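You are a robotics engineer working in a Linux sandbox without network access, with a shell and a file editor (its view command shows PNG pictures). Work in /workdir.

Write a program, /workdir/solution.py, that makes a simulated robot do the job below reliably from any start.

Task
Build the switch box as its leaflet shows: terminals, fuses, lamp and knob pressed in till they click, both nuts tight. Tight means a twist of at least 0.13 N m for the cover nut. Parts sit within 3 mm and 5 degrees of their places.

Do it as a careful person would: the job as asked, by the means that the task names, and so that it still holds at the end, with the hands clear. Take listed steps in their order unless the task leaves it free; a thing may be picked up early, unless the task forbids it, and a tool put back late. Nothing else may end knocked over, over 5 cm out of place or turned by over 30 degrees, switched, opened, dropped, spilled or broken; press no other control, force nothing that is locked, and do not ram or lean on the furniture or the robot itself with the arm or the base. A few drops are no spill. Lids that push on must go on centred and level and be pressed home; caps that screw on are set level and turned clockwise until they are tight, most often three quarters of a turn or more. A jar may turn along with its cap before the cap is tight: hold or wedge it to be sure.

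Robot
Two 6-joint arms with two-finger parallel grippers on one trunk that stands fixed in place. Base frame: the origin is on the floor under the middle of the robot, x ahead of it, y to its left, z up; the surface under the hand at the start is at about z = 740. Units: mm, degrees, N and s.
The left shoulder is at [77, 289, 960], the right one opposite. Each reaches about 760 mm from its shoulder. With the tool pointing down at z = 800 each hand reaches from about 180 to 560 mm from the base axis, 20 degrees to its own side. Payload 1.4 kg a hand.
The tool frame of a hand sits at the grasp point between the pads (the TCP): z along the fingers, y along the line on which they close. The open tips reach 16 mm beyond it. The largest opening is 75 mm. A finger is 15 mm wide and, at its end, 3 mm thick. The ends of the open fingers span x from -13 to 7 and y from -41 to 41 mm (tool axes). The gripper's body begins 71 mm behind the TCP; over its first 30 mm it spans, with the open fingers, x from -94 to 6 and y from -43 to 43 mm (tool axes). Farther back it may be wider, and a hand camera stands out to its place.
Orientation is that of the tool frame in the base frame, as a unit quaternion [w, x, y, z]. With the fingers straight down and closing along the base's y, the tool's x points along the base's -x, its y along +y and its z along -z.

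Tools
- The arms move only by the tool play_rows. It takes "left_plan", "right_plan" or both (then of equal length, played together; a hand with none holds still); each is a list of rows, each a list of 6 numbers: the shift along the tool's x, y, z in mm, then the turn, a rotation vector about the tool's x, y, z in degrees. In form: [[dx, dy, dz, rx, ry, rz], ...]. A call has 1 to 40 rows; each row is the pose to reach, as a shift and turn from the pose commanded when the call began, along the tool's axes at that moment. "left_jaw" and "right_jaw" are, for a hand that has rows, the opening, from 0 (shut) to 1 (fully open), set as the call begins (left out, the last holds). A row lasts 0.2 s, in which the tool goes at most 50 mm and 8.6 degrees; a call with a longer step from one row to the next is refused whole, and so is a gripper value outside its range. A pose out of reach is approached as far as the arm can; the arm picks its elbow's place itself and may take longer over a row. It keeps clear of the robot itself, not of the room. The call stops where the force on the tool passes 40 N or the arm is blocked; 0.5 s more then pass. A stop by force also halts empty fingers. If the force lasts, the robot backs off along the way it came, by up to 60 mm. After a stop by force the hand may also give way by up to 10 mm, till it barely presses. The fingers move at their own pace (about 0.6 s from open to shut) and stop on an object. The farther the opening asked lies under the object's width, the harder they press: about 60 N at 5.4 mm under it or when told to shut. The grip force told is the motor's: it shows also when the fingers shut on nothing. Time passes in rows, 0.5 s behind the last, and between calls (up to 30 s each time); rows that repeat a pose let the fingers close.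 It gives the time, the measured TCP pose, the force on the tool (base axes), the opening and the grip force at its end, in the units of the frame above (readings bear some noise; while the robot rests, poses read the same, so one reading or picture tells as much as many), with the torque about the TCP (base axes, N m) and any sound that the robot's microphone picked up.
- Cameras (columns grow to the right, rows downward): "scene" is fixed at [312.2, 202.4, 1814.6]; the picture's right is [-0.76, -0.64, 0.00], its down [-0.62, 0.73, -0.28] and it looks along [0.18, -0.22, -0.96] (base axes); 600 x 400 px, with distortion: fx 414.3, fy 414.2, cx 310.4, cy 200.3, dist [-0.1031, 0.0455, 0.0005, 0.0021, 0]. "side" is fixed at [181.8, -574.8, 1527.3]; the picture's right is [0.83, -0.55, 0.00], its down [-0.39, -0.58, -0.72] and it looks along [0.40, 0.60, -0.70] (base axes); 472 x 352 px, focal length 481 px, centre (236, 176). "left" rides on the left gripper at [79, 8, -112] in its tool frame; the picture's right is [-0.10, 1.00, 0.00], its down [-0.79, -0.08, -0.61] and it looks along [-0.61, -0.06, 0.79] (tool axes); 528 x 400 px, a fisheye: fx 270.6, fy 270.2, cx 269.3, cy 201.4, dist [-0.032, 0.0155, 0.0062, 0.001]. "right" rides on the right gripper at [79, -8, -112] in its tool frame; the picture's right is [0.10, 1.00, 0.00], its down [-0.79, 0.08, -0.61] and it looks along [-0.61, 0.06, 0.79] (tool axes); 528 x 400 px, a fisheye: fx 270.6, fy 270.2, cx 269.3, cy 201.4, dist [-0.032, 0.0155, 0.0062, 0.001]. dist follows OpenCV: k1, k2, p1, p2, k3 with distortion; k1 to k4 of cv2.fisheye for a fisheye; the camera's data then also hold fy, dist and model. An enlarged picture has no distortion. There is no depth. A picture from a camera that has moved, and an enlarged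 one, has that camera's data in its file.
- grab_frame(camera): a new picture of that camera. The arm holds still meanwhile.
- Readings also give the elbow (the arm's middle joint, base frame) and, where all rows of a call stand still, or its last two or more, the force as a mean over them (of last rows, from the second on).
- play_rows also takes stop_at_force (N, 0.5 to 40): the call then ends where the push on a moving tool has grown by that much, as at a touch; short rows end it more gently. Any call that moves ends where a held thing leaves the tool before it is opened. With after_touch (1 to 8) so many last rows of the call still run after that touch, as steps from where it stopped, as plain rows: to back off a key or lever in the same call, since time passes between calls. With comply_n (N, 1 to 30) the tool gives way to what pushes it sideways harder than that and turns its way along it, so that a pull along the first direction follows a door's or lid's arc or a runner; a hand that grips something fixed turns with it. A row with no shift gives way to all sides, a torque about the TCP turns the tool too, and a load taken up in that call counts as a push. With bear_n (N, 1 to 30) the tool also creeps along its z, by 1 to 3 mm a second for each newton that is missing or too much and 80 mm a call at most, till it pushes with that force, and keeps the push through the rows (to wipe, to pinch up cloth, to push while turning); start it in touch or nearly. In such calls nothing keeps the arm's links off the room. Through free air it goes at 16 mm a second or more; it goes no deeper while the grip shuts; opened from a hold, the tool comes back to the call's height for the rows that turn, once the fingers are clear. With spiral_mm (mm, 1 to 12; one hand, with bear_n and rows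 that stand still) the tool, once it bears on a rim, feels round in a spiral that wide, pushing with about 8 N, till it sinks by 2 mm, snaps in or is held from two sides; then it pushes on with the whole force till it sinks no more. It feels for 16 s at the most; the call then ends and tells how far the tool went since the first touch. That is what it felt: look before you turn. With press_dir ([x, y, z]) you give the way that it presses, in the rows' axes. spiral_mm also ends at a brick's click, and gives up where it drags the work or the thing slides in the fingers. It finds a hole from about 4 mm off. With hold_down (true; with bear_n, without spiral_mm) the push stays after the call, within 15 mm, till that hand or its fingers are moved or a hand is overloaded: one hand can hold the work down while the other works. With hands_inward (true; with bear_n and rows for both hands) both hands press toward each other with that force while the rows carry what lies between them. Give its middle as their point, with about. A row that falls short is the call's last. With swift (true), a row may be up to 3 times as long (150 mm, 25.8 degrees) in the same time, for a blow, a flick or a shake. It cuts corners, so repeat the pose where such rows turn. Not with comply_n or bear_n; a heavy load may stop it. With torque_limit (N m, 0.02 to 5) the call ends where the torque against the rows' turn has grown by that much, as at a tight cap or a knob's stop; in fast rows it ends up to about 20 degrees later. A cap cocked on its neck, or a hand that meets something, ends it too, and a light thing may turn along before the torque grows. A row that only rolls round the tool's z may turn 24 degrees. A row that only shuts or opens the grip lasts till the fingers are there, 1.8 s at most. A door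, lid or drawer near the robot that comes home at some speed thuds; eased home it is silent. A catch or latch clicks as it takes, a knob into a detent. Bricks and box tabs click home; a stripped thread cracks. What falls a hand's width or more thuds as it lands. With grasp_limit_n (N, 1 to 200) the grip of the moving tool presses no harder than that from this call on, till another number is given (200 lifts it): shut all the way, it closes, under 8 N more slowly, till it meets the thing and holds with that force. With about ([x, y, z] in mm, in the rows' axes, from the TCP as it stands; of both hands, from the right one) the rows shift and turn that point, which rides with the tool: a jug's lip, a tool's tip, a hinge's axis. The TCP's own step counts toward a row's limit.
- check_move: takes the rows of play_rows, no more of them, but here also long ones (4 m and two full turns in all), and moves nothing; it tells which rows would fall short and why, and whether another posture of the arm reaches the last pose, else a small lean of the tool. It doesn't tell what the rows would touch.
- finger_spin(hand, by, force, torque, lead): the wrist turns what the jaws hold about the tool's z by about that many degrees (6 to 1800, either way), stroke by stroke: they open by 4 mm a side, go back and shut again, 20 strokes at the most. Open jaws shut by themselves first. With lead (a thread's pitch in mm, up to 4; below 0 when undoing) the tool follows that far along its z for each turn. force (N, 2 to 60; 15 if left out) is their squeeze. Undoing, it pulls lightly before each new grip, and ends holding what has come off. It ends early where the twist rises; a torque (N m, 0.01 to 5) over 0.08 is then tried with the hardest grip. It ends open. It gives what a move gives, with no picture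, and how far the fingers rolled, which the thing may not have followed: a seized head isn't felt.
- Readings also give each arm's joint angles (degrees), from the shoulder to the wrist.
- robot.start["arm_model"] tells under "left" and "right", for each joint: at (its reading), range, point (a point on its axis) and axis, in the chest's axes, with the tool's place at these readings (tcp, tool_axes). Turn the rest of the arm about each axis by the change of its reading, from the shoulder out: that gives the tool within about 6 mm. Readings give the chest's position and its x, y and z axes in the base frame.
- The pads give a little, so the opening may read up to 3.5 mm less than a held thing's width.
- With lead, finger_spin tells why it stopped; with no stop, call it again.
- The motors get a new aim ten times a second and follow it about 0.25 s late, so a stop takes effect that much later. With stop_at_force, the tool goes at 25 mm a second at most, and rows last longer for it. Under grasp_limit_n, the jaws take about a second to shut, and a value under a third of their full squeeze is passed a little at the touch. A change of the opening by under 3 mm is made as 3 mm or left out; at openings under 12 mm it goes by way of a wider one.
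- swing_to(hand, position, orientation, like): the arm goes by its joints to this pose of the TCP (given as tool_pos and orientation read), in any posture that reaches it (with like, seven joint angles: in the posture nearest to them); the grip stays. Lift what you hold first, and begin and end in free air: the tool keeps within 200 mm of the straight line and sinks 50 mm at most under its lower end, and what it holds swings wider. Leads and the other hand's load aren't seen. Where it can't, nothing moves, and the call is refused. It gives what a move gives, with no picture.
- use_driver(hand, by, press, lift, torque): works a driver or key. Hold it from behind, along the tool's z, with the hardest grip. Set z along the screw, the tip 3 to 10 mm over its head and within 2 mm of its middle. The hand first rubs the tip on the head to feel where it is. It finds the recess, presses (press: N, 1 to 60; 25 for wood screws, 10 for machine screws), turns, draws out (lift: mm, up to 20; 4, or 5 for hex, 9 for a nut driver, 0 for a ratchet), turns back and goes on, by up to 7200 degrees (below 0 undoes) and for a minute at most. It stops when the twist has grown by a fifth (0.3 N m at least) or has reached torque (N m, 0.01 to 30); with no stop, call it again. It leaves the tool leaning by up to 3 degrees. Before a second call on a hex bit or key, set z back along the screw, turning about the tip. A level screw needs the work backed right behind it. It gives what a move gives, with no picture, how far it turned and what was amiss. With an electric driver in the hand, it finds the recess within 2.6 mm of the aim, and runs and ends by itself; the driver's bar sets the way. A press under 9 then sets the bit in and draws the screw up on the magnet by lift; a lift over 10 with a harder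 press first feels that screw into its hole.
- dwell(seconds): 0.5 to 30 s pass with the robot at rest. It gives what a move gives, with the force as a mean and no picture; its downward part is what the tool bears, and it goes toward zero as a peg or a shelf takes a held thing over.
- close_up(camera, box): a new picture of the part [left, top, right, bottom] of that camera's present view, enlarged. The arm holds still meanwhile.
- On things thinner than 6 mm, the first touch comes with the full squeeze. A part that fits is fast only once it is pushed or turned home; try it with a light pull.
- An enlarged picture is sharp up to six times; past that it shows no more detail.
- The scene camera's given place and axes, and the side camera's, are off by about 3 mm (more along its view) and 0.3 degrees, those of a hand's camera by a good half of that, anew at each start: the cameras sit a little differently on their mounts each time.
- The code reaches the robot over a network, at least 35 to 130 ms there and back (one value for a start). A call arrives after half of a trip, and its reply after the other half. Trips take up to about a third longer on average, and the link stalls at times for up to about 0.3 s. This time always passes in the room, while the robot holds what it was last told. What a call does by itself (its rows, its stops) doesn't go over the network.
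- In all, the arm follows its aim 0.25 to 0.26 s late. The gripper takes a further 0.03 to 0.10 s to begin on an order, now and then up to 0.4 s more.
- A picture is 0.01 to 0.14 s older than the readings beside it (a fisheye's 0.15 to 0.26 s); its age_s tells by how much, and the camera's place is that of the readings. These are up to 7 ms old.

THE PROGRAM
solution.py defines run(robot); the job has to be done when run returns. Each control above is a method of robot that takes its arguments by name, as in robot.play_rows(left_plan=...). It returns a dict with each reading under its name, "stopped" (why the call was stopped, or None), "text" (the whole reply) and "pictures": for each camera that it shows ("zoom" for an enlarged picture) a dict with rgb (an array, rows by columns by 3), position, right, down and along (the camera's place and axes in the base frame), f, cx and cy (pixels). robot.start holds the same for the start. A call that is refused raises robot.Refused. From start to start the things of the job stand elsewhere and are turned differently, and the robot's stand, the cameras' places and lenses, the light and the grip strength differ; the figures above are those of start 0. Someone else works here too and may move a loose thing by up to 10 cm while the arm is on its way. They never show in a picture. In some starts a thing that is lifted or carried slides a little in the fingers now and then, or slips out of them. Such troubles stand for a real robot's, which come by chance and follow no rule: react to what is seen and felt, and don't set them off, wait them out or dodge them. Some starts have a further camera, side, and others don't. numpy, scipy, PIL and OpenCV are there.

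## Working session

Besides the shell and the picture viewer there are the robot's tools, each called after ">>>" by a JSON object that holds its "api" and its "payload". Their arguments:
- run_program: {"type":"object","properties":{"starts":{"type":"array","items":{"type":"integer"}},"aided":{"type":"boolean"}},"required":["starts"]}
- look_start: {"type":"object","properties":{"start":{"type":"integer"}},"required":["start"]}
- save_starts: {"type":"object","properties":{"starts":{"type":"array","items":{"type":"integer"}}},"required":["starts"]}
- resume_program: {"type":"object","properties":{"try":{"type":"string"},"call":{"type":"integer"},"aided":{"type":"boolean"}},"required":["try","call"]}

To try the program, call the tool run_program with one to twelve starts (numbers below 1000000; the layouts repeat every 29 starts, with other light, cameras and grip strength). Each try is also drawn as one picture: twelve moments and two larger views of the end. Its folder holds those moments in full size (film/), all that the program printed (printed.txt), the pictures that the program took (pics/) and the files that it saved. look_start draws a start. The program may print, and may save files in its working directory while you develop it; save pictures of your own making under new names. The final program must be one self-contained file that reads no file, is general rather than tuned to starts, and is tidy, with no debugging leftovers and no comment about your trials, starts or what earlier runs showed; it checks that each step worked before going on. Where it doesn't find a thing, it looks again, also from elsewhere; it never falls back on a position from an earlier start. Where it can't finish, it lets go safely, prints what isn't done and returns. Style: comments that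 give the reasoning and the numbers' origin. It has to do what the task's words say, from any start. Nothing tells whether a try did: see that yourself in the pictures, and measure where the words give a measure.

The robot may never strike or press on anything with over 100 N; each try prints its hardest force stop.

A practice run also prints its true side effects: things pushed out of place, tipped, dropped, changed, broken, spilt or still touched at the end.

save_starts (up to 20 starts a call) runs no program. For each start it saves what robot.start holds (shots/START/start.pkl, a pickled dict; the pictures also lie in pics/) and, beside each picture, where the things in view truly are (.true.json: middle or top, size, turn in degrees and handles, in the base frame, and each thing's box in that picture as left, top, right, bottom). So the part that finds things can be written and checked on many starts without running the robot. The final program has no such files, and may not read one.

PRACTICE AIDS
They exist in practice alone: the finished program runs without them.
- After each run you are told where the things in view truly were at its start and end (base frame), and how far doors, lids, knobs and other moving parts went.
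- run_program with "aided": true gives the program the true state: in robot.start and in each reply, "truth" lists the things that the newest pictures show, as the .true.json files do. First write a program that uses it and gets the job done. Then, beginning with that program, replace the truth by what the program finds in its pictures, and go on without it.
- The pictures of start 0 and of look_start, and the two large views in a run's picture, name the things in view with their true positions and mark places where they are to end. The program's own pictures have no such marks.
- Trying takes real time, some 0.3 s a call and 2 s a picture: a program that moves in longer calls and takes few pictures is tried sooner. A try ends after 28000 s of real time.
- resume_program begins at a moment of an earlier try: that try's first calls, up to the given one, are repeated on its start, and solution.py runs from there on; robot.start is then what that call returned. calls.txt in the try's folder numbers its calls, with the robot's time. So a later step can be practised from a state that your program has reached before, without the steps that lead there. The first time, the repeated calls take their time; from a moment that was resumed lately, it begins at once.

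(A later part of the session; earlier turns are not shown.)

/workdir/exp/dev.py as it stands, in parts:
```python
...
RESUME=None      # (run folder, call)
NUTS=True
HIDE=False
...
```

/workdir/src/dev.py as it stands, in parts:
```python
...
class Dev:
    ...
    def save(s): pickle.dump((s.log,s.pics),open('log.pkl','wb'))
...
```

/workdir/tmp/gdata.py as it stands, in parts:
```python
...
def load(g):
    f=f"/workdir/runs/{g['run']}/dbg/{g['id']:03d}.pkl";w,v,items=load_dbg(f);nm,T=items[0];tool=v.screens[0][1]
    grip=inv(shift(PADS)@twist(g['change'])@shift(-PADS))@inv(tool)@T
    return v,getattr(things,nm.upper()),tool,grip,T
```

```bash
cd /workdir; cat lib/arm.py
```

```text
from vision import *

# ----------------------------------------------------------------------------------------------------
# An arm: moving its soft, sticky joints, and knowing where its tool truly is
# ----------------------------------------------------------------------------------------------------

# These were measured on the arms. A sliding joint trails its aim by LEAD (rows: going down, going up),
# and by LAG seconds of its speed; a joint at rest starts only when the aim leads by KICK more, and it
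# comes to rest within about SCATTER of where it should.
LEAD = np.array([[-0.33, -1.45, -0.85, -0.75, -0.68, -0.55], [0.3, 1.15, 0.6, 0.7, 0.65, 0.55]])
KICK = np.array([0.03, 0.35, 0.25, 0.15, 0.2, 0.15])
SCATTER = np.array([0.09, 0.2, 0.25, 0.18, 0.1, 0.1])
LAG = np.array([0, 0, 0, 0.13, 0.13, 0.1])
STIFFNESS = np.array([80, 78, 76, 10, 10, 10.0])        # N m a radian
FLEX = 0.13                                             # mm that the tool seems to sink for each N it pushes
BACKLASH = 0.17                                         # play between a motor and its link, to each side
ROW_TIME, ROW_SHIFT, ROW_TURN, MOST_ROWS = 0.2, 48.0, 8.3, 40
FULL_OPENING = 75.0

# How the true tool differs from the readings: each unknown's usual value and its deviation, as measured on the arms.
UNKNOWNS = {'offset': ([0] * 6, [3.0] * 6),             # of the joints' zeros
            'sag': ([0, 0.04, 0.06, 0.33, 0.88, 0], [0.01, 0.05, 0.06, 0.15, 0.25, 0.01]),      # for each N m of weight
            'slack': ([-0.2, -0.1, -0.04, -0.04, -0.1, -0.07], [0.08, 0.06, 0.06, 0.06, 0.1, 0.1]),
            'stand': ([0, 0, 0, 0, -1, 0], [20, 20, 20, 0.3, 0.5, 0.15]),       # against the box as first seen
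            'local': ([0] * 6, [0.5, 0.5, 0.5, 0.1, 0.1, 0.1]),                 # what is left; it fades as the arm moves
            'mount': ([0] * 6, [1.8, 1.8, 3, 0.25, 0.2, 0.2])}                  # of the camera on the gripper
OFFSET, SAG, SLACK, STAND, LOCAL, MOUNT = (slice(6 * i, 6 * i + 6) for i in range(6))
USUAL, DEVIATION = np.hstack([np.array(pair, float) for pair in UNKNOWNS.values()])


class Blocked(Exception):
    """The robot stopped a move by itself."""


def read_pose(reply, hand):
    w, x, y, z = reply[hand + '_orientation']
    return frame(Rotation.from_quat([x, y, z, w]).as_matrix(), reply[hand + '_tool_pos'])


class Arm:
    def __init__(self, robot, hand):
        self.robot, self.hand = robot, hand
        self.lens = robot.start['pictures'][hand]
        self.mount = inv(read_pose(robot.start, hand)) @ camera_frame(self.lens)
        self.lead = LEAD.copy()
        self.x, self.P = USUAL.copy(), np.diag(DEVIATION ** 2)
        self.q, self.slack, self.sounds, self.load = None, np.zeros(6), [], (0, None)
        self.take(robot.start)
        self.aim, self.aim_known = self.q.copy(), False
        # The errors add up so that, in the first posture, the fingertips are within some 5 mm of where they are read.
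        H = self.slopes(lambda x: self.tool(x=x)[:3, 3])
        gain = self.P @ H.T @ np.linalg.inv(H @ self.P @ H.T + 5 ** 2 * np.eye(3))
        self.x, self.P = self.x + gain @ (fk(hand, self.q) - self.tool())[:3, 3], self.P - gain @ H @ self.P

    # Readings

    def take(self, reply):
        """Takes in a reply's readings. The joints are read to 0.1 degrees; the tool's place is finer."""
        j, m = reply[self.hand + '_joint angles'], SIDE[self.hand]
        q = np.array([-m * j[0], j[1], j[3], j[4], m * (j[5] - 90), m * j[6]])
        J = jacobian(self.hand, q)[:3]
        q = q + J.T @ np.linalg.solve(J @ J.T + 9 * np.eye(3), reply[self.hand + '_tool_pos'] - fk(self.hand, q)[:3, 3])
        if self.q is not None:
            self.slack = np.clip(self.slack + (q - self.q) / BACKLASH, -1, 1)
            kept = np.exp(-norm(jacobian(self.hand, q) @ (q - self.q) * [1, 1, 1, 4, 4, 4]) / 250)
            self.x[LOCAL] *= kept
            self.P[LOCAL] *= kept
            self.P[:, LOCAL] *= kept
            self.P[LOCAL, LOCAL] += np.diag((1 - kept ** 2) * DEVIATION[LOCAL] ** 2)
        self.q, self.reply = q, reply
        self.opening, self.squeeze = reply[self.hand + '_gripper_width'], reply[self.hand + '_gripper_force']
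        self.force, self.torque = np.array(reply[self.hand + '_force']), np.array(reply[self.hand + '_wrist_torque'])
        self.sounds += [line for line in reply['text'].splitlines() if line.startswith('heard')]

    def errors(self, q, x):
        return x[OFFSET] + x[SAG] * weight_torques(self.hand, q) + x[SLACK] * self.slack

    def tool(self, q=None, x=None):
        """The true pose of the tool at the joint readings q."""
        q, x = self.q if q is None else q, self.x if x is None else x
        return self.stand(x) @ fk(self.hand, q + self.errors(q, x)) @ twist(x[LOCAL])

    def stand(self, x):
        return shift(x[STAND][:3]) @ turn(x[STAND][3:], BASE[self.hand])

    def camera(self, q=None, x=None):
        return self.tool(q, x) @ self.mount @ twist((self.x if x is None else x)[MOUNT])

    def joints(self, T):
        """The joint readings at which the tool truly is at T. For an array of poses the sag is taken as now."""
        q = ik(self.hand, inv(self.stand(self.x)) @ T @ inv(twist(self.x[LOCAL])))
        return q - self.errors(q - self.errors(q, self.x) if q.ndim == 1 else self.q, self.x)

    def slopes(self, function):
        """How a function of the unknowns changes with each of them."""
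        here = function(self.x)
        return np.array([(function(self.x + 0.01 * e) - here) / 0.01 for e in np.eye(len(self.x))]).T

    def room(self, T):
        """The joints' room at the tool poses T. The elbow may truly be straighter than it reads."""
        return np.min([joint_room(self.joints(T)), joint_room(ik(self.hand, T) * [0, 0, 1, 0, 0, 0]), trunk_room(T)], axis=0)

    def lifted(self, T, height):
        """The pose so high over T, leaning outward by as much as it takes to keep the joints' room."""
        axis = unit(np.cross(T[:3, 3] - BASE[self.hand], Z))
        poses = shift(Z * height) @ np.array([turn(axis * lean, T[:3, 3]) for lean in np.linspace(0, height / 8, 8)]) @ T
        return poses[np.minimum(self.room(poses), min(self.room(T), 8)).argmax()]

    # Seeing

    def look(self, points, margin=0):
        """An enlarged picture that shows these points, and spans at least `margin` pixels to each side."""
        box = zoom_box(self.lens, apply(inv(self.camera()), points), margin)
        picture = self.robot.close_up(camera=self.hand, box=box)['pictures']['zoom']
        return View(picture, self.camera(), [(gripper_shape(round(self.opening)), self.tool(), 1.5)])

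    def learn(self, view, shape, T, on_hand=False, play=0.15):
        """Corrects the arm's errors by a shape whose pose is known, in the room or on the hand (a Kalman step).

        The shape may have so many mm of `play` on the level. Returns the pose that it is seen in, if it is."""
        def seen(x):
            return inv(self.mount @ twist(x[MOUNT]) if on_hand else self.camera(x=x)) @ T
        back, before = inv(seen(self.x)), self.x.copy()
        H = self.slopes(lambda x: untwist(back @ seen(x)))
        spread = H @ self.P @ H.T + np.diag([play, play, 0.15, 0.06, 0.06, 0.4 * play]) ** 2
        prior = view.T @ seen(self.x)
        doubt = 2.5 * np.sqrt(np.diag(spread))
        reach, swivel = norm(doubt[:3]) * view.f / norm(seen(self.x)[:3, 3]), int(doubt[3:].max() / 2)
        starts = search(view, shape, prior, min(reach, 130), 2 * np.arange(-swivel, swivel + 1), 4) if reach > 12 else [prior]
        fit = max((Fit([view], shape, start, spread, prior=prior) for start in starts), key=lambda f: f.found)
        trace('learn', self.hand, len(starts), fit.count, fit.found, fit.strain, fit.change, view=view, items=[(shape, fit.T)])
        if fit.found < 0.45 or fit.count < 40 or fit.strain > 60:
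            return None
        gain = self.P @ H.T @ np.linalg.inv(spread)
        for _ in range(3):
            self.x = before + gain @ (fit.change - untwist(back @ seen(self.x)) + H @ (self.x - before))
        self.P -= gain @ (spread - fit.spread) @ gain.T
        return self.camera() @ inv(view.T) @ fit.T

    # Moving

    def play(self, aims, opening=None, **options):
        """Plays a list of joint aims as rows, splitting steps that are too long for a row."""
        poses = [fk(self.hand, self.aim)]
        for a, b in zip([self.aim, *aims], aims):
            step = untwist(inv(poses[-1]) @ fk(self.hand, b))
            n = int(1.05 * max(norm(step[:3]) / ROW_SHIFT, norm(step[3:]) / ROW_TURN) / (3 if 'swift' in options else 1)) + 1
            poses += [fk(self.hand, a + (b - a) * (i + 1) / n) for i in range(n)]
        if opening is not None:
            options[self.hand + '_jaw'] = float(np.clip(opening / FULL_OPENING, 0, 1))
        self.aim = np.array(aims[-1])
        while len(poses) > 1:
            # A call's rows turn by less than half a turn, so that their rotation vectors run on smoothly.
            rows = (untwist(inv(poses[0]) @ T) for T in poses[1:1 + MOST_ROWS])
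            rows = [row.tolist() for row in itertools.takewhile(lambda row: norm(row[3:]) < 155, rows)]
            poses = poses[len(rows):]
            self.take(self.robot.play_rows(**{self.hand + '_plan': rows}, **options))
            trace('    play', self.hand[0], len(rows), self.q, self.aim - self.q, self.force, self.opening, self.reply['stopped'] or '')
            if self.reply['stopped']:
                self.aim, self.aim_known = self.q.copy(), False
                raise Blocked(self.reply['stopped'])

    def swing(self, q):
        """A move by the robot's own planner, after which the aim is known exactly."""
        T = fk(self.hand, q)
        x, y, z, w = Rotation.from_matrix(T[:3, :3]).as_quat()
        self.take(self.robot.swing_to(hand=self.hand, position=T[:3, 3].tolist(), orientation=[w, x, y, z]))
        self.aim, self.aim_known = np.array(q), not self.reply['stopped']

    def bearing(self, q):
        """How far the joints' aims have to lead to bear the load in the hand."""
        weight, middle = self.load
        return self.loading(Z * weight, middle, q=q) if weight else np.zeros(6)

    def leading(self, path):
        """The aims that take the joints along a path (a point a row), with friction, lag and load allowed for."""
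        lead = np.clip(self.aim - self.q - self.bearing(self.q), *self.lead)
        aims, last, sense = [], self.q, np.zeros(6)
        for q in path:
            moves = np.abs(q - last) > 0.08
            now = np.where(moves, np.sign(q - last), sense)
            lead = np.where(moves, np.where(q > last, *self.lead[::-1]), lead)
            aims.append(np.where(moves, q, last) + lead + moves * (q - last) * LAG / ROW_TIME
                        + (now != sense) * now * KICK / 2 + self.bearing(q))
            last, sense = np.where(moves, q, last), now
        return aims

    def follow(self, path, opening=None, rests=3, **options):
        """Goes along a path of joint readings. Three rows of rest let the arm stand still in the next picture."""
        before, path = self.q, list(path) + [path[-1]] * rests
        self.play(self.leading(path), opening, **options)
        # A joint that has slid some way shows its friction.
        lead, slid = self.aim - self.q - self.bearing(self.q), self.q - before
        for k, sense in enumerate((-1, 1)):
            shows = (sense * slid > 2) & (np.abs(lead - self.lead[k]) < 0.6) & (rests == 3)
            self.lead[k] += 0.12 * shows * (lead - self.lead[k])
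        trace('  lead', np.where(np.abs(slid) > 2, lead, np.nan), self.load[0])

    def line(self, T, speed=40.0):
        """The path that takes the tool straight to T, at `speed` mm a second and slower toward its end."""
        here = self.tool()
        step = untwist(inv(here) @ T)
        n = int(max(norm(step[:3]), 5 * norm(step[3:])) / speed / ROW_TIME * 1.3) + 1
        return [self.joints(between(here, T, np.sin(np.pi / 2 * (i + 1) / n))) for i in range(n)]

    def go(self, T, speed=40.0, opening=None, rests=3):
        self.follow(self.line(T, speed), opening, rests)

    def miss(self, T, point=(0, 0, 0)):
        """What is missing till the tool is at T: the shift of a point of it and the turn, in the base's axes."""
        here = self.tool()
        return np.r_[apply(T, point) - apply(here, point), rvec(T @ inv(here))]

    def settle(self, T, point=(0, 0, 0), within=(0.7, 2.0, 1.2, 1.2), tries=5):
        """Trims the tool's pose till a point of it is `within` T: sideways, in height, in lean and in turn.

        A joint lands only roughly where it is sent, so each trim moves just those joints that gain by it.
        The sideways miss is taken as it will be once the shoulder has made up for the miss in height.
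        Returns the miss that is left, in multiples of `within`."""
        kicks = np.array([KICK, KICK])      # going down, going up
        for attempt in range(tries + 1):
            J = jacobian(self.hand, self.q, point)
            measure = np.eye(6)
            measure[:2, 2] = -J[:2, 1] / J[2, 1]
            measure /= np.array(within)[[0, 0, 1, 2, 2, 3], None]
            miss = measure @ self.miss(T, point)
            trace('  settle', attempt, miss)
            worst = max(norm(miss[:2]), abs(miss[2]), norm(miss[3:5]), abs(miss[5]))
            if worst < 1 + 0.08 * attempt or attempt == tries:
                return worst
            best = (np.inf, None)
            for used in np.array(list(itertools.product((0, 1), repeat=6))[1:]):
                A = measure @ J * used
                step = np.linalg.solve(A.T @ A + 0.15 * np.eye(6), A.T @ miss)
                left = norm(miss - A @ step) ** 2 + ((A * SCATTER) ** 2).sum()
                best = min(best, (left, step), key=lambda option: option[0])
            step, sense, before = best[1], np.sign(best[1]), self.q
            aim = self.slack_aim() + step + sense * self.friction()
            self.play([aim + sense * np.where(sense > 0, *kicks[::-1]), aim, aim])
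            # A joint that bears much weight sticks harder, so its kick grows till it moves.
            went, size = sense * (self.q - before), np.abs(step)
            more = 0.3 * (went < 0.3 * size - 0.02) - 0.2 * (went > size + 0.25)
            kicks = np.clip(kicks + more * [sense < 0, sense > 0], KICK, 1)
            trace('   trim', step, self.q - before)

    def slack_aim(self):
        """The aim at which no joint strains against its friction, so that none creeps."""
        return self.q + self.lead.mean(axis=0) + self.bearing(self.q)

    def friction(self):
        return np.ptp(self.lead, axis=0) / 2

    def raised(self, T, point, height):
        """The pose from which the shoulder alone lowers a point of the tool by `height` to where it is at T."""
        q = self.joints(T)
        return self.tool(q + np.eye(6)[1] * height / jacobian(self.hand, q, point)[2, 1])

    def lowering(self, height, point):
        """Aims that lower a point of the tool by the shoulder alone: the other joints stick, and add no error."""
        step = -height / jacobian(self.hand, self.q, point)[2, 1]
        return [self.slack_aim() + np.eye(6)[1] * (self.friction() + share * step) for share in (0.5, 0.8, 1, 1, 1)]

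    def loading(self, force, point=(0, 0, 0), torque=(0, 0, 0), q=None):
        """How far the joints' aims have to lead for the tool to push with `force` at a point and to twist."""
        J = jacobian(self.hand, self.q if q is None else q, point)
        return np.degrees((np.degrees(J[:3]).T @ force / 1000 + J[3:].T @ torque) / STIFFNESS)

    def pressing(self, T, point, force):
        """The aim at which the tool, being at T, pushes down through one of its points with `force`."""
        return self.slack_aim() + self.joints(T) - self.q + self.loading(-Z * force, point) + np.eye(6)[1] * self.friction()

    def ramp(self, aim, rows):
        self.play([*np.linspace(self.aim, aim, rows + 1)[1:], aim])

    def pulse(self, force, point):
        """Pushes down by `force` harder for half a second. Kept up, so long a lead of the aim counts as a blocked arm."""
        self.play([self.aim + self.loading(-Z * force, point)] * 3 + [self.aim] * 2)

    def jaws(self, opening, **options):
        self.play([self.aim], opening, **options)
```

```bash
cd /workdir; for r in 027_start38 035_start68 037_start53; do echo == $r; grep -n -B7 -A12 "held thing left the tool" runs/$r/trace.txt | grep -v "lead\|cand" | cut -c1-220 | head -24; done
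```

```text
== 027_start38
1594-[294 836s]     play r 11 [-12.28  63.76  45.26  55.87   2.61 -74.21] [ 0.   -1.94 -0.68  0.09 -0.44 -0.04] [-1.7 -0.1 -2.8] 40.10  
1596-[295 844s]     play r 32 [ 8.24 31.33 95.28 45.27  1.22 58.1 ] [ 4.14 -5.35  9.89 -2.32 -1.05 22.23] [ 5.1  0.2 -1.3] 40.00  
1597-[296 847s]     play r 10 [ 12.13  27.39 104.62  43.53   0.91  79.89] [ 0.25 -1.41  0.55 -0.57 -0.74  0.43] [3.9 0.1 0.2] 40.00  
1599-[297 848s] grip grey terminal 40.00 170 0.22 3.80 [ 0.52  0.67  0.5   0.44 -0.93 -1.32]  #51
1600-[297 848s] TROUBLE grey terminal the grey terminal does not sit in the fingers as it should 
1601:[298 850s]     play r 32 [ 12.12  27.38 104.62  43.53   0.91  79.89] [ -24.32   37.25  -61.18   14.18    2.22 -154.28] [ 3.6  0.1 -1. ] 0.00 stopped in row 1 (right hand): the held thing left the tool; the commanded
1602:[298 850s] TROUBLE grey terminal stopped in row 1 (right hand): the held thing left the tool; the commanded pose is now the measured one 
1603-[299 851s]     play r 2 [ 12.06  27.46 104.65  43.48   0.98  79.8 ] [ 0.07 -0.14 -0.2   0.02 -0.04  0.05] [-1.1 -0.3  0.2] 0.00  
1604-[300 852s]     play r 1 [ 12.01  27.42 104.66  43.46   1.01  79.81] [ 0.12 -0.1  -0.21  0.05 -0.08  0.05] [-0.2  0.6 -1.2] 54.10  
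1605-[301 853s]     play r 11 [12.12 22.84 98.02 54.89  0.91 79.8 ] [ 0.02 -1.43 -0.75  0.16  0.02  0.06] [ 1.9  0.6 -2.4] 54.10  
1607-[303 859s]     play r 32 [-50.06 -15.91  96.78  79.99   0.03   0.29] [-0.18 -0.52  0.34  0.32 -0.65 -0.72] [ 1.4 -1.2  1.6] 54.10  
1609-[318 867s] survey box 0.74 [-0.    0.01  0.01 -0.01 -0.   -0.01] 
== 035_start68
2080-[775 2198s] back [-1.06 -0.62  1.08 -0.82 -0.84 -0.37] [ 1.76 -5.   -0.58] 
2081-[776 2207s]     play l 15 [-23.55  34.97 114.1  -23.2  -22.29 -14.5 ] [0.01 2.8  0.4  5.3  0.34 0.2 ] [-3.1  1.6  5.5] 20.80  
2083-[776 2207s] stroke 8 4.22 [ 2.31 -2.21  6.44 -0.77 -0.53  0.2 ] [-0.06 -0.04  0.06] [-3.1  1.6  5.5] 20.80 13.60 
2084-[777 2214s]     play l 12 [-44.37  51.78  74.72  35.03  55.52  74.89] [-0.09  1.35 -1.03 -0.77  0.57 -0.01] [-4.6  5.   0.5] 30.80  
2086-[777 2214s] back [ 1.31 -0.73  1.26 -0.78 -1.05 -0.26] [ 2.28 -5.   -0.07] 
2087:[778 2221s]     play l 15 [-26.4   33.18 117.47 -25.31 -12.7   -5.9 ] [ 2.86  4.62 -2.98  7.37 -9.25 -8.41] [0.5 1.7 4.2] 0.00 stopped in row 13 (left hand): the held thing left the tool; the commanded pose is now t
2088:[778 2221s] TROUBLE cover nut stopped in row 13 (left hand): the held thing left the tool; the commanded pose is now the measured one 
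2089-[779 2225s]     play l 3 [-27.09  33.09 118.02 -26.09  -9.9   -2.8 ] [ 0.81  1.82  0.62  6.03 -2.25 -3.34] [1.1 1.6 7.6] 0.00  
2090-[780 2230s]     play l 11 [-27.7   26.21 117.97 -11.72  -6.4   -0.1 ] [ 1.04 -0.98 -2.4   2.64 -3.68 -3.2 ] [-0.3  1.1 -2.4] 0.00  
2092-[782 2235s]     play l 27 [ 50.02 -15.01  99.09  80.9    0.01  -0.3 ] [ 0.41 -0.79 -0.96  0.44  0.55  0.34] [ 1.5 -1.  -2.8] 0.00  
2094-[801 2246s] survey box 0.91 [ 3.59 -1.11 -0.   -0.    0.    1.05] 
--
2131-[812 2280s]   settle 0 [ 5.08  0.7   4.15 -0.2  -1.11  0.13] 
2132-[813 2283s]     play l 3 [-44.29  52.87  73.48  36.59  53.91  75.7 ] [ 0.17  1.54  0.91 -0.84  0.07  0.29] [ 0.3 -0.1  2.8] 30.00  
2133-[813 2283s]   settle 1 [ 4.2   1.51  4.38 -0.05 -0.96  0.11] 
2134-[814 2287s]     play l 3 [-44.29  53.01  73.5   36.1   53.9   75.7 ] [ 0.1   1.59  0.89 -0.46  0.23 -0.26] [-0.9 -0.1  2.5] 30.00  
2135-[814 2287s]   settle 2 [ 3.57  2.12  4.68  0.04 -0.87  0.11] 
2136-[815 2290s]     play l 3 [-44.3   53.01  73.78  35.38  54.4   75.7 ] [ 0.11  1.75  0.63  0.14 -0.09 -0.27] [-0.4 -1.7  2.7] 30.00  
2137-[815 2290s]   settle 3 [ 2.8   2.02  4.66  0.04 -0.66  0.1 ] 
2138:[816 2304s]     play l 15 [-23.13  35.04 113.89 -21.8  -21.42 -13.3 ] [-0.41  3.36 -0.2   3.7   0.42 -0.08] [-1.9  0.9  2.9] 0.00 stopped in row 15 (left hand): the held thing left the tool; the commanded pose is no
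2139:[816 2304s] TROUBLE cover nut stopped in row 15 (left hand): the held thing left the tool; the commanded pose is now the measured one 
2140-[817 2307s]     play l 2 [-23.06  35.17 113.92 -21.69 -21.39 -13.3 ] [ 0.03  1.61  1.12  4.87  0.92 -0.16] [-1.1  0.6  6.2] 0.00  
2141-[818 2311s]     play l 11 [-23.08  29.58 112.29  -5.9  -20.99 -13.3 ] [ 0.05 -1.85 -0.87  0.48  0.52 -0.16] [ 0.1 -0.5 -2.9] 0.00  
2143-[820 2315s]     play l 25 [ 50.11 -15.    99.1   81.     0.01  -0.4 ] [ 0.31 -0.8  -0.9   0.34  0.57  0.5 ] [ 0.6 -0.8 -2.3] 0.00  
== 037_start53
1288-[481 1552s] learn left 1 177 0.96 2.45 [-0.17 -0.95 -0.12 -0.04 -0.05 -0.04]  #104
1289-[481 1552s] box [ 1.27  0.84  0.    0.   -0.   -0.85] 
1290-[482 1555s]     play l 10 [-39.52  54.25  63.51  47.99  44.28  68.7 ] [-0.25  1.7   0.01  0.01  0.99  0.3 ] [ 0.5 -0.5  1.1] 30.40  
1292-[482 1555s]   settle 0 [ 0.24  0.94 -0.32  0.28  0.04  0.05] 
1293-[483 1556s]     play l 7 [-39.55  55.51  64.72  45.81  44.29  68.7 ] [-0.22  1.62  0.02 -0.09  0.97  0.32] [-0.9  0.7  1.1] 30.40  
1295:[484 1568s]     play l 18 [-20.64  43.18  90.91  15.91 -30.72 -41.6 ] [  1.57  15.   -24.43  29.71  -8.66 -26.22] [1.2 1.3 0.7] 0.00 stopped in row 14 (left hand): the held thing left the tool; the commanded pose is
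1296:[484 1568s] TROUBLE cover nut stopped in row 14 (left hand): the held thing left the tool; the commanded pose is now the measured one 
1297-[485 1571s]     play l 2 [-20.61  43.25  91.07  17.29 -29.61 -41.1 ] [-0.04  1.59  0.81  1.33  0.5  -0.61] [0.9 0.5 1.1] 0.00  
1298-[486 1575s]     play l 11 [-20.5   40.01  87.5   29.9  -29.1  -40.8 ] [-0.16 -1.98 -0.67  0.29  0.42 -0.75] [ 0.2  0.8 -3. ] 0.00  
1300-[488 1583s]     play l 30 [ 49.99 -15.19  98.7   80.79   0.09  -0.1 ] [ 0.24 -0.76  0.73  0.52  0.47  0.29] [1.1 1.2 2.3] 0.00  
1302-[508 1598s] survey box 0.94 [ 0.07 -1.26  0.   -0.   -0.   -0.02] 
```

```bash
cd /workdir; grep -n "swing_to" runs/050_start227/calls.txt | head -8;  grep -n "grab_frame" runs/050_start227/calls.txt runs/049_start218/calls.txt; cat lib/vision.py
```

```text
1:1 1.9 s swing_to
2:2 3.4 s swing_to
32:32 59.4 s swing_to
99:99 190.3 s swing_to
115:115 229.0 s swing_to
140:140 279.6 s swing_to
172:172 348.4 s swing_to
187:187 376.8 s swing_to
runs/050_start227/calls.txt:3:3 3.5 s grab_frame
runs/050_start227/calls.txt:7:7 4.2 s grab_frame
runs/050_start227/calls.txt:174:174 356.0 s grab_frame
runs/049_start218/calls.txt:3:3 3.5 s grab_frame
runs/049_start218/calls.txt:6:6 4.0 s grab_frame
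runs/049_start218/calls.txt:163:163 362.0 s grab_frame
runs/049_start218/calls.txt:322:322 668.4 s grab_frame
from models import *

# ----------------------------------------------------------------------------------------------------
# Fitting shapes to pictures
# ----------------------------------------------------------------------------------------------------


def camera_frame(picture):
    axes = np.array([picture['right'], picture['down'], picture['along']], float).T
    return frame(Rotation.from_matrix(axes).as_matrix(), picture['position'])


def lens_pixels(picture, points):
    """Where points (camera's frame) show in a camera's whole picture, with its lens's distortion."""
    ray = points[:, :2] / np.maximum(points[:, 2:], 1)
    r = norm(ray)[:, None] + 1e-9
    d = picture.get('dist', np.zeros(4))
    if picture.get('model') == 'fisheye':
        t = np.arctan(r)
        ray = ray * t / r * (1 + d[0] * t ** 2 + d[1] * t ** 4 + d[2] * t ** 6 + d[3] * t ** 8)
    else:
        ray = ray * (1 + d[0] * np.minimum(r, 1) ** 2 + d[1] * np.minimum(r, 1) ** 4)
    return ray * [picture['f'], picture.get('fy', picture['f'])] + [picture['cx'], picture['cy']]


def zoom_box(picture, points, least=0):
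    """The part of a camera's picture to enlarge so that it shows the points, if any of them are in view."""
    size = np.array(picture['rgb'].shape[1::-1])
    uv = np.clip(lens_pixels(picture, points), 0, size)
    # An enlarged picture gains detail up to six times.
    form = np.ones(2) if picture.get('model') == 'fisheye' else size / size[0]
    half = np.minimum(form * max((np.ptp(uv, axis=0) / form).max() / 2 + 3, size[0] / 12, least), size / 2)
    middle = np.clip((uv.min(axis=0) + uv.max(axis=0)) / 2, half, size - half)
    return [int(v) for v in np.r_[middle - half, middle + half]]


def sample(image, uv):
    return cv2.remap(image, np.float32(uv[None]), None, cv2.INTER_LINEAR, borderMode=cv2.BORDER_REPLICATE)[0].astype(float)


class View:
    """An enlarged (so undistorted) picture, its camera's pose, and the things that may hide others in it."""

    def __init__(self, picture, T, screens=()):
        self.rgb, self.T, self.screens = picture['rgb'], T, list(screens)
        self.f, self.centre = picture['f'], np.array([picture['cx'], picture['cy']]) - 0.5
        self.size, self.shading = np.array(self.rgb.shape[1::-1]), False
        self.tone = cv2.GaussianBlur(self.rgb.astype(np.float32), (0, 0), 0.8) + 25

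    def pixels(self, points):
        """Pixels of points that are given in the camera's frame."""
        return points[..., :2] / np.maximum(points[..., 2:], 1) * self.f + self.centre

    def project(self, points):
        return self.pixels(apply(inv(self.T), points))

    def rays(self, uv):
        return np.c_[(np.atleast_2d(uv) - self.centre) / self.f, np.ones(len(np.atleast_2d(uv)))] @ self.T[:3, :3].T

    def grid(self, n):
        """Pixels that are spread evenly over the picture, n by n."""
        return (np.array(list(np.ndindex(n, n))) + 0.5) / n * self.size

    def inside(self, uv, rim=3):
        return ((uv >= rim) & (uv <= self.size - 1 - rim)).all(axis=-1)

    def unscreened(self, points):
        """Which points no screen hides."""
        free = np.ones(len(points), bool)
        for shape, place, grow in self.screens:
            back = inv(place)
            free[free] = ~shape.hides(apply(back, points[free]), apply(back, self.T[:3, 3]), grow)
        return free

    def visible(self, shape, T):
        """Points and tangents (shape's frame) of the edges that can be seen with the shape at T."""
        eye = apply(inv(T), self.T[:3, 3])
        points, tangents = shape.edges(eye, self.shading)
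        end_on = np.abs((unit(points - eye) * tangents).sum(axis=1)) > 0.97
        keep = np.flatnonzero(self.inside(self.project(apply(T, points))) & ~end_on)
        keep = keep[~shape.hides(points[keep], eye)]
        keep = keep[self.unscreened(apply(T, points[keep]))]
        return points[keep], tangents[keep]

    def normals(self, points, tangents):
        """Pixels of edge points (camera's frame) and the edges' normals in the picture."""
        uv = self.pixels(points)
        along = unit(self.pixels(points + 0.2 * tangents) - uv)
        return uv, np.c_[-along[:, 1], along[:, 0]]

    def crossings(self, uv, normal, reach):
        """Edges met within `reach` pixels along each normal: their offsets and their weights (0 to 1)."""
        steps = np.arange(-reach - 2, reach + 3)
        along = np.c_[normal[:, 1], -normal[:, 0]]
        profile = 0
        for side in (-2, 0, 2):
            at = (uv[:, None] + side * along[:, None] + steps[:, None] * normal[:, None]).astype(np.float32)
            profile = profile + cv2.remap(self.tone, at, None, cv2.INTER_LINEAR, borderMode=cv2.BORDER_REPLICATE) / 3
        slope = norm(profile[:, 2:] - profile[:, :-2])
        before, here, after = slope[:, :-2], slope[:, 1:-1], slope[:, 2:]
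        peak = (here > before) & (here >= after)
        offset = steps[2:-2] + peak * 0.5 * (before - after) / np.minimum(before - 2 * here + after, -1e-6)
        # An edge is to count alike in light and shade. A step of 8 % is about three times the pictures' grain.
        step = norm((profile[:, 3:-1] - profile[:, 1:-3]) / profile[:, 2:-2])
        return offset, peak * step ** 3 / (step ** 3 + 0.08 ** 3)

    def misses(self, points, tangents, T, blur):
        """Each edge point's miss in pixels, its weight, and its derivative by a twist in the shape's frame.

        Edges that are found farther off than about `blur` pixels count little."""
        C = inv(self.T) @ T
        seen = apply(C, points)
        uv, normal = self.normals(seen, tangents @ C[:3, :3].T)
        offset, weight = self.crossings(uv, normal, int(2.5 * blur) + 1)
        weight = weight * np.exp(-0.5 * (offset / blur) ** 2)
        miss = (weight * offset).sum(axis=1) / (weight.sum(axis=1) + 1e-6)
        slope = np.c_[normal, -(normal * seen[:, :2]).sum(axis=1) / seen[:, 2]] * self.f / seen[:, 2:] @ C[:3, :3]
        return miss, weight.max(axis=1), np.c_[slope, np.radians(np.cross(points, slope))]


class Fit:
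    """A shape moved from T till its edges lie on those of the pictures.

    `spread` is the covariance (or six deviations) of the twist, in the shape's frame, by which the shape may
    differ from `prior`. `found` is the share of its `count` visible edge points that the pictures show."""

    def __init__(self, views, shape, T, spread, blurs=(6, 4, 2.5, 1.5, 1.2), prior=None):
        prior = T if prior is None else prior
        spread = np.asarray(spread, float)
        stiff = np.linalg.inv(spread) if spread.ndim == 2 else np.diag(spread ** -2.0)
        found, self.information = np.zeros(0), np.zeros((6, 6))
        for blur in blurs:
            seen = [(view, *view.visible(shape, T)) for view in views]
            seen = [s for s in seen if len(s[1]) > 3]
            for _ in range(3 if seen else 0):
                terms = [view.misses(points, tangents, T, blur) for view, points, tangents in seen]
                miss, found, slope = (np.concatenate(x) for x in zip(*terms))
                # Neighbouring points err alike, so each counts as a measure to two blurs only.
                weighted = slope * found[:, None] / (2 * blur) ** 2
                self.information = weighted.T @ slope
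                pull = weighted.T @ miss - stiff @ untwist(inv(prior) @ T)
                T = T @ twist(np.linalg.solve(self.information + stiff, pull))
        self.T, self.count, self.found = T, len(found), found.sum() / max(len(found), 1)
        self.shown = found, [apply(T, points) for _, points, _ in seen]
        self.change = untwist(inv(prior) @ T)
        self.strain = float(self.change @ stiff @ self.change)
        self.spread = np.linalg.inv(self.information + stiff)

    def evidence(self, view, cell):
        """The length of edges, in cells of so many pixels, that speak for the fit, less those that speak against it.

        Edges that fall together in the picture count once."""
        found, points = self.shown
        if not len(points):
            return 0.0
        cells = np.unique(view.project(points[0]) // cell, axis=0, return_inverse=True)[1].ravel()
        return (np.bincount(cells, found) / np.bincount(cells) - 0.35).sum()


def search(view, shape, T, reach, turns=(0,), count=3):
    """Poses of the shape whose edges suit the picture best, up to `reach` pixels aside and turned by `turns`."""
    small = cv2.resize(np.log(view.tone), None, fx=0.5, fy=0.5, interpolation=cv2.INTER_AREA)
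    gx, gy = (cv2.Sobel(small, cv2.CV_32F, *d, scale=0.25) for d in ((1, 0), (0, 1)))
    whole = np.sqrt((gx ** 2 + gy ** 2).sum(axis=2))
    n = int(reach / 2)
    maps = []
    for a in np.arange(12) * np.pi / 12:
        across = norm(gx * np.cos(a) + gy * np.sin(a))
        suits = (across / (whole + 1e-6)) ** 8 * whole ** 2 / (whole ** 2 + 0.15 ** 2)
        maps.append(np.pad(cv2.GaussianBlur(suits.astype(np.float32), (0, 0), 1.2), n))
    points, tangents = view.visible(shape, T)
    if len(points) < 4:
        return [T]
    some = slice(None, None, 1 + len(points) // 300)
    middle = apply(inv(view.T) @ T, points.mean(axis=0))
    results = []
    for degrees in turns:
        C = turn(unit(middle) * degrees) @ inv(view.T) @ T
        uv, normal = view.normals(apply(C, points[some]), tangents[some] @ C[:3, :3].T)
        kind = np.round(np.arctan2(normal[:, 1], normal[:, 0]) * 12 / np.pi).astype(int) % 12
        score = np.zeros((2 * n + 1, 2 * n + 1), np.float32)
        for (u, v), k in zip((uv[view.inside(uv)] / 2).astype(int), kind[view.inside(uv)]):
            score += maps[k][v:v + 2 * n + 1, u:u + 2 * n + 1]
        for v, u in np.argwhere((score == cv2.dilate(score, np.ones((5, 5)))) & (score > 0.7 * score.max())):
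            aim = np.r_[(view.pixels(middle) + 2 * np.array([u - n, v - n]) - view.centre) / view.f, 1]
            results.append((score[v, u], view.T @ turn(np.degrees(np.cross(unit(middle), unit(aim)))) @ C))
    results.sort(key=lambda result: -result[0])
    return [pose for _, pose in results[:count]] or [T]


def scene_view(robot, points, zoom, scale):
    """Enlarged scene pictures that cover the points, joined into one view straight down with `scale` pixels a mm."""
    lens = robot.grab_frame(camera='scene')['pictures']['scene']
    size, axes = np.array(lens['rgb'].shape[1::-1]), camera_frame(lens)[:3, :3]
    T = frame(np.c_[-Y, -X, -Z], lens['position'])
    f = scale * (T[2, 3] - points[:, 2].min())
    seen = apply(inv(T), points)
    uv = seen[:, :2] / seen[:, 2:] * f
    lens_matrix = np.c_[np.eye(3, 2) * f, np.r_[-uv.min(axis=0), 1]]
    rgb = np.zeros((*np.ptp(uv, axis=0).astype(int)[::-1], 3), np.uint8)
    # The tiles overlap by an eighth, since an enlarged picture doesn't bend as the whole one does.
    uv = np.clip(lens_pixels(lens, apply(inv(camera_frame(lens)), points)), 0, size)
    half, pitch = size / zoom / 2, size / zoom * 7 / 8
    for tile in np.unique((uv - uv.min(axis=0)) // pitch, axis=0):
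        middle = np.clip(uv.min(axis=0) + (tile + 0.5) * pitch, half, size - half)
        picture = robot.close_up(camera='scene', box=[int(v) for v in np.r_[middle - half, middle + half]])['pictures']['zoom']
        view = View(picture, camera_frame(picture))
        # Each picture has its own exposure; that of the whole one is taken for all.
        some = view.grid(30)
        whole = sample(lens['rgb'], lens_pixels(lens, view.rays(some) @ axes * 1000))
        gain = np.median((whole + 1) / (sample(view.rgb, some) + 1))
        warp = lens_matrix @ T[:3, :3].T @ view.T[:3, :3] @ np.linalg.inv(np.c_[np.eye(3, 2) * view.f, np.r_[view.centre, 1]])
        cv2.warpPerspective(cv2.convertScaleAbs(view.rgb, alpha=gain), warp, rgb.shape[1::-1], rgb,
                            cv2.INTER_LINEAR, cv2.BORDER_TRANSPARENT)
    return View({'rgb': rgb, 'f': f, 'cx': lens_matrix[0, 2] + 0.5, 'cy': lens_matrix[1, 2] + 0.5}, T)
```

```bash
cd /workdir; sed -n 150,176p runs/050_start227/calls.txt | tr '\n' ';'; echo; sed -n 300,324p runs/049_start218/calls.txt | tr '\n' ';'; echo; python3 - <<'E'
from PIL import Image, ImageDraw
import glob,json
def sheet(run,lo,hi):
    out=[]
    for f in sorted(glob.glob(f'/workdir/runs/{run}/pics/*.png')):
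        n=int(f.split('/')[-1].split('_')[0])
        if lo<=n<=hi: out.append(f)
    return out
for r in ('050_start227','049_start218'):
    print(r,[f.split('/')[-1] for f in sorted(glob.glob(f'/workdir/runs/{r}/pics/*scene.png'))])
E
```

```text
150 304.4 s play_rows;151 307.4 s play_rows;152 307.5 s close_up;153 311.0 s play_rows;154 312.6 s play_rows;155 313.6 s play_rows;156 314.7 s play_rows;157 317.5 s play_rows;158 324.7 s play_rows;159 327.5 s play_rows;160 327.6 s close_up;161 330.4 s play_rows;162 331.7 s play_rows;163 333.9 s play_rows;164 335.1 s play_rows;165 336.6 s play_rows;166 338.2 s play_rows;167 340.2 s play_rows;168 342.6 s play_rows;169 343.6 s play_rows;170 344.8 s play_rows;171 347.6 s play_rows;172 348.4 s swing_to;173 355.9 s play_rows;174 356.0 s grab_frame;175 356.1 s close_up;176 356.2 s close_up;
300 623.6 s play_rows;301 625.0 s play_rows;302 626.4 s play_rows;303 627.8 s play_rows;304 629.3 s play_rows;305 630.5 s play_rows;306 631.5 s play_rows;307 634.3 s play_rows;308 634.4 s close_up;309 634.7 s close_up;310 641.4 s play_rows;311 642.2 s swing_to;312 649.2 s play_rows;313 649.3 s close_up;314 651.7 s play_rows;315 654.2 s play_rows;316 655.2 s play_rows;317 656.8 s play_rows;318 657.8 s play_rows;319 660.6 s play_rows;320 661.4 s swing_to;321 668.4 s play_rows;322 668.4 s grab_frame;323 668.5 s close_up;324 668.6 s close_up;
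050_start227 ['000_scene.png', '003_scene.png', '007_scene.png', '203_scene.png']
049_start218 ['000_scene.png', '003_scene.png', '006_scene.png', '192_scene.png', '362_scene.png']
```

```bash
cd /workdir; cat > tmp/sheet.py <<'E'
"""sheet.py RUN lo hi [cell] : contact sheet of a run's pictures -> tmp/m.png"""
import sys,glob
from PIL import Image, ImageDraw
run,lo,hi=sys.argv[1],int(sys.argv[2]),int(sys.argv[3]);c=int(sys.argv[4]) if len(sys.argv)>4 else 200
fs=sorted(glob.glob(f'/workdir/runs/{run}/pics/*.png'),key=lambda f:int(f.split('/')[-1].split('_')[0]))
import json
num=lambda f:int(f.split('/')[-1].split('_')[0])
fs=[f for f in fs if lo<=num(f)<=hi and json.load(open(f[:-3]+'json'))['position'][2]<1500]
n=1600//c
W=Image.new('RGB',(n*c,((len(fs)+n-1)//n)*c))
for i,f in enumerate(fs):
    im=Image.open(f).convert('RGB');im.thumbnail((c,c));ImageDraw.Draw(im).text((2,2),str(num(f)),fill='yellow');W.paste(im,((i%n)*c,(i//n)*c))
W.save('/workdir/tmp/m.png');print(len(fs))
E
ls runs/049_start219/pics/*scene.png runs/049_start214/pics/*scene.png; ls runs/049_start219/pics | tail -2
```

```text
runs/049_start214/pics/000_scene.png
runs/049_start214/pics/003_scene.png
runs/049_start214/pics/007_scene.png
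runs/049_start214/pics/459_scene.png
runs/049_start219/pics/000_scene.png
runs/049_start219/pics/003_scene.png
runs/049_start219/pics/008_scene.png
runs/049_start219/pics/130_scene.png
runs/049_start219/pics/215_scene.png
runs/049_start219/pics/426_scene.png
runs/049_start219/pics/568_scene.png
runs/049_start219/pics/710_scene.png
999_zoom.json
999_zoom.png
```

```bash
cd /workdir; python3 tmp/sheet.py 049_start219 415 790 160
```

```text
61
```

View /workdir/tmp/m.png

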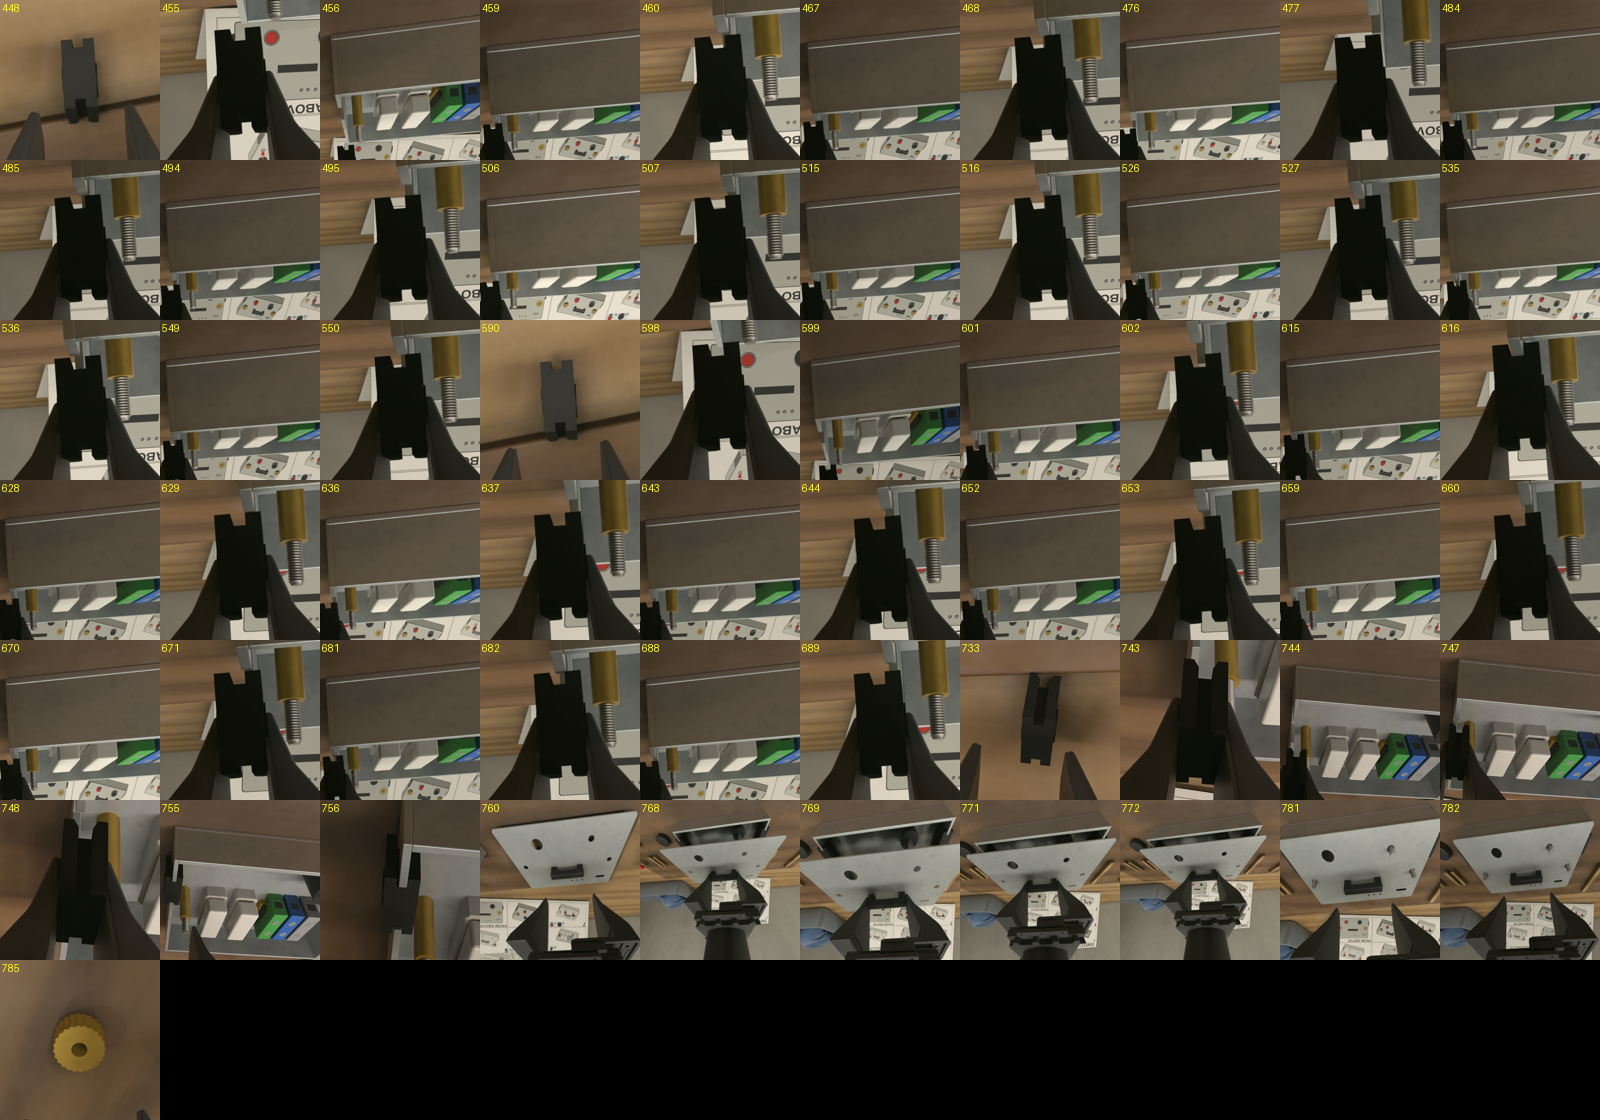

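```bash
cd /workdir; rm -rf snap; cp -r lib snap; sed 's/^NUTS=True/NUTS=False/' exp/dev.py > solution.py; cat lib/tracing.py lib/devtools.py; cat tmp/sm.sh tmp/tr.sh
```

```text
"""Development only: lines with trace(...) are stripped from the final program."""
import numpy as np,os,time,pickle
np.set_printoptions(precision=2,suppress=True,linewidth=250)
S=dict(n=0,on=False,robot=None,t0=time.time(),pics=True)
def fmt(a):
    if isinstance(a,(float,np.floating)): return f'{a:.2f}'
    return str(a)
def trace(*a,view=None,items=()):
    if not S['on']: return
    tag=''
    if view is not None and S['pics']:
        from devtools import draw,Image
        S['n']+=1;tag=f" #{S['n']}";os.makedirs('dbg',exist_ok=True)
        Image.fromarray(draw(view,items,1.5,1.4)).save(f"dbg/{S['n']:03d}.jpg",quality=88)
        import things
        names={id(getattr(things,k)):k for k in('BOX','FIXTURES')};names.update({id(k.shape):k.name for k in vars(things).values() if type(k).__name__=='Kind'})
        def nm(sh): return names.get(id(sh),'gripper')
        with open(f"dbg/{S['n']:03d}.pkl",'wb') as f: pickle.dump(dict(what=a[0],call=S['robot'].calls if S['robot'] else 0,rgb=view.rgb,f=view.f,centre=view.centre,T=view.T,items=[(nm(i[0]),i[1]) for i in items],screens=[(nm(sh),T,g,sh.high[1] if nm(sh)!='gripper' else 2*(abs(sh.hulls[0][0,1])-.4)) for sh,T,g in view.screens]),f)
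    r=S['robot']
    with open('trace.txt','a') as f: print(f"[{r.calls if r else ''} {time.time()-S['t0']:.0f}s]",*map(fmt,a),tag,file=f)
class Counting:
    def __init__(s,robot): s.r=robot;s.start=robot.start;s.Refused=robot.Refused;s.calls=0;s.time=0;s.truth=robot.start.get('truth');S['robot']=s;S['on']=True
    def __getattr__(s,n):
        f=getattr(s.r,n)
        def g(**k):
            r=f(**k);s.calls+=1;s.last=r
            if r.get('truth'): s.truth=r['truth']
            s.time=r.get('time_s',getattr(s,'time',0))
            return r
        return g

def checkpoint(obj,tag=''):
    """Saves the program's state, so that resume_program can go on from this call."""
    r=S['robot']
    if not S['on'] or r is None: return
    os.makedirs('ckpt',exist_ok=True)
    class P(pickle.Pickler):
        def persistent_id(s,o):
            if o is r: return 'robot'
            if o is r.Refused: return 'refused'
            if type(o).__name__=='Kind': return 'kind:'+o.name
            if isinstance(o,dict) and 'pictures' in o and 'text' in o: return 'reply'
    with open(f'ckpt/{r.calls:04d}.pkl','wb') as f: P(f).dump((obj,S['n']))
    trace('CKPT',r.calls,tag,'t=',getattr(r,'time',0))
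def restore(robot,name,call):
    import things
    r=Counting(robot);r.calls=call
    class U(pickle.Unpickler):
        def persistent_load(s,i):
            if i=='robot': return r
            if i=='refused': return robot.Refused
            if i=='reply': return robot.start
            return getattr(things,i[5:].upper())
    obj,S['n']=U(open(f'/workdir/runs/{name}/ckpt/{call:04d}.pkl','rb')).load()
    return obj
import sys,json,glob,pickle,time
from things import *
from PIL import Image
np.set_printoptions(precision=2,suppress=True,linewidth=200)
KINDS={'cover panel':COVER,'cable grommet':GROMMET,'cover nut':NUT,'fuse carrier':FUSE,'pilot lamp':LAMP,'fluted knob':KNOB,'grey terminal':TERMINAL,'blue terminal':TERMINAL,'green terminal':TERMINAL}
TONES={'cover panel':'pale','cable grommet':'dark','cover nut':'brass','fuse carrier':'pale','pilot lamp':'red','fluted knob':'dark','grey terminal':'pale','blue terminal':'blue','green terminal':'green'}
def truth_of(i):
    th={}
    for f in glob.glob(f'/workdir/shots/{i%29}/pics/*.true.json'):
        for t in json.load(open(f))['things']: th[(t['name'],tuple(t['centre']))]=t
    return list(th.values())
def truth_bench(th):
    c=[t for t in th if t['name']=='switch box'][0]['centre'];B=shift([c[0],c[1],752]);parts=[]
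    for t in th:
        if t['name'] in KINDS:
            k=KINDS[t['name']];T=shift(t['centre'])@turn(Z*(t['yaw']+90))@turn(X*t['tilt'])
            if k is COVER: T=shift([t['centre'][0],t['centre'][1],767])
            parts.append(Part(t['name'],k,TONES[t['name']],T))
    return Bench(parts,B,B)
class FakeRobot:
    def __init__(s,i): s.start=pickle.load(open(f'/workdir/shots/{i}/start.pkl','rb'))
def draw(view,items,scale=1,gain=1.0):
    im=np.clip(cv2.resize(view.rgb,None,fx=scale,fy=scale,interpolation=cv2.INTER_CUBIC)*gain,0,255).astype(np.uint8)
    for it in items:
        sh,T=it[:2];col=it[2] if len(it)>2 else (255,0,255)
        p,t=view.visible(sh,T)
        for u,v in (view.project(apply(T,p))+.5)*scale-.5:
            cv2.circle(im,(int(u*16),int(v*16)),10,col,-1,cv2.LINE_AA,4)
    return im
def sheet(ims,cols,name='/workdir/tmp/m.png'):
    h=max(i.shape[0] for i in ims);w=max(i.shape[1] for i in ims)
    W=np.zeros((h*((len(ims)+cols-1)//cols),w*cols,3),np.uint8)
    for i,m in enumerate(ims): W[(i//cols)*h:(i//cols)*h+m.shape[0],(i%cols)*w:(i%cols)*w+m.shape[1]]=m
    Image.fromarray(W).save(name)
def describe(m,B):
    def tl(T):
        T=T@m.grasp;return f"{'CD' if T[2,0]<0 else 'BD'}{angle(T[:3,2],-Z):.0f}"
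    e=inv(B)@m.end
    return f"{m.arm.hand[0]} w{m.width:.0f} d{m.part.kind.depths[m.index]} {tl(m.start)}>{tl(m.end)} ({m.costs[0]:.1f},{m.costs[1]:.1f})"+('' if m.last else f"@{e[0,3]:.0f},{e[1,3]:.0f},{e[2,3]:.0f}")

def load_dbg(f):
    import things
    d=pickle.load(open(f,'rb'))
    def sh(n,w=0): return gripper_shape(round(w)) if n=='gripper' else getattr(things,n) if n.isupper() else getattr(things,n.upper()).shape
    v=View(dict(rgb=d['rgb'],f=d['f'],cx=d['centre'][0]+.5,cy=d['centre'][1]+.5),d['T'],[(sh(n,w),T,g) for n,T,g,w in d['screens']])
    return d['what'],v,d['items']
for r in /workdir/runs/$1*; do echo "== $r"; grep -e PLAN -e TROUBLE -e INSPECT -e tighten -e landed -e "SURVEY missing \['" $r/trace.txt | sed 's/stopped in row \([0-9]*\).*measured one/row \1/; s/  */ /g; s/\[ /[/g; s/\(landed [^]]*\] [^]]*\]\).*/\1/; s/^\[\([0-9]*\) [0-9]*s\]/\1/' | cut -c1-${2:-170}; done
awk -F'[][ ]' -v a=$2 -v b=$3 '$2>=a && $2<=b' $(ls -d /workdir/runs/$1* | head -1)/trace.txt | grep -v -e ' cand ' -e '] found ' -e '  lead' | sed 's/; the commanded pose.*//; s/  */ /g; s/\[ /[/g' | cut -c1-${4:-210}
```

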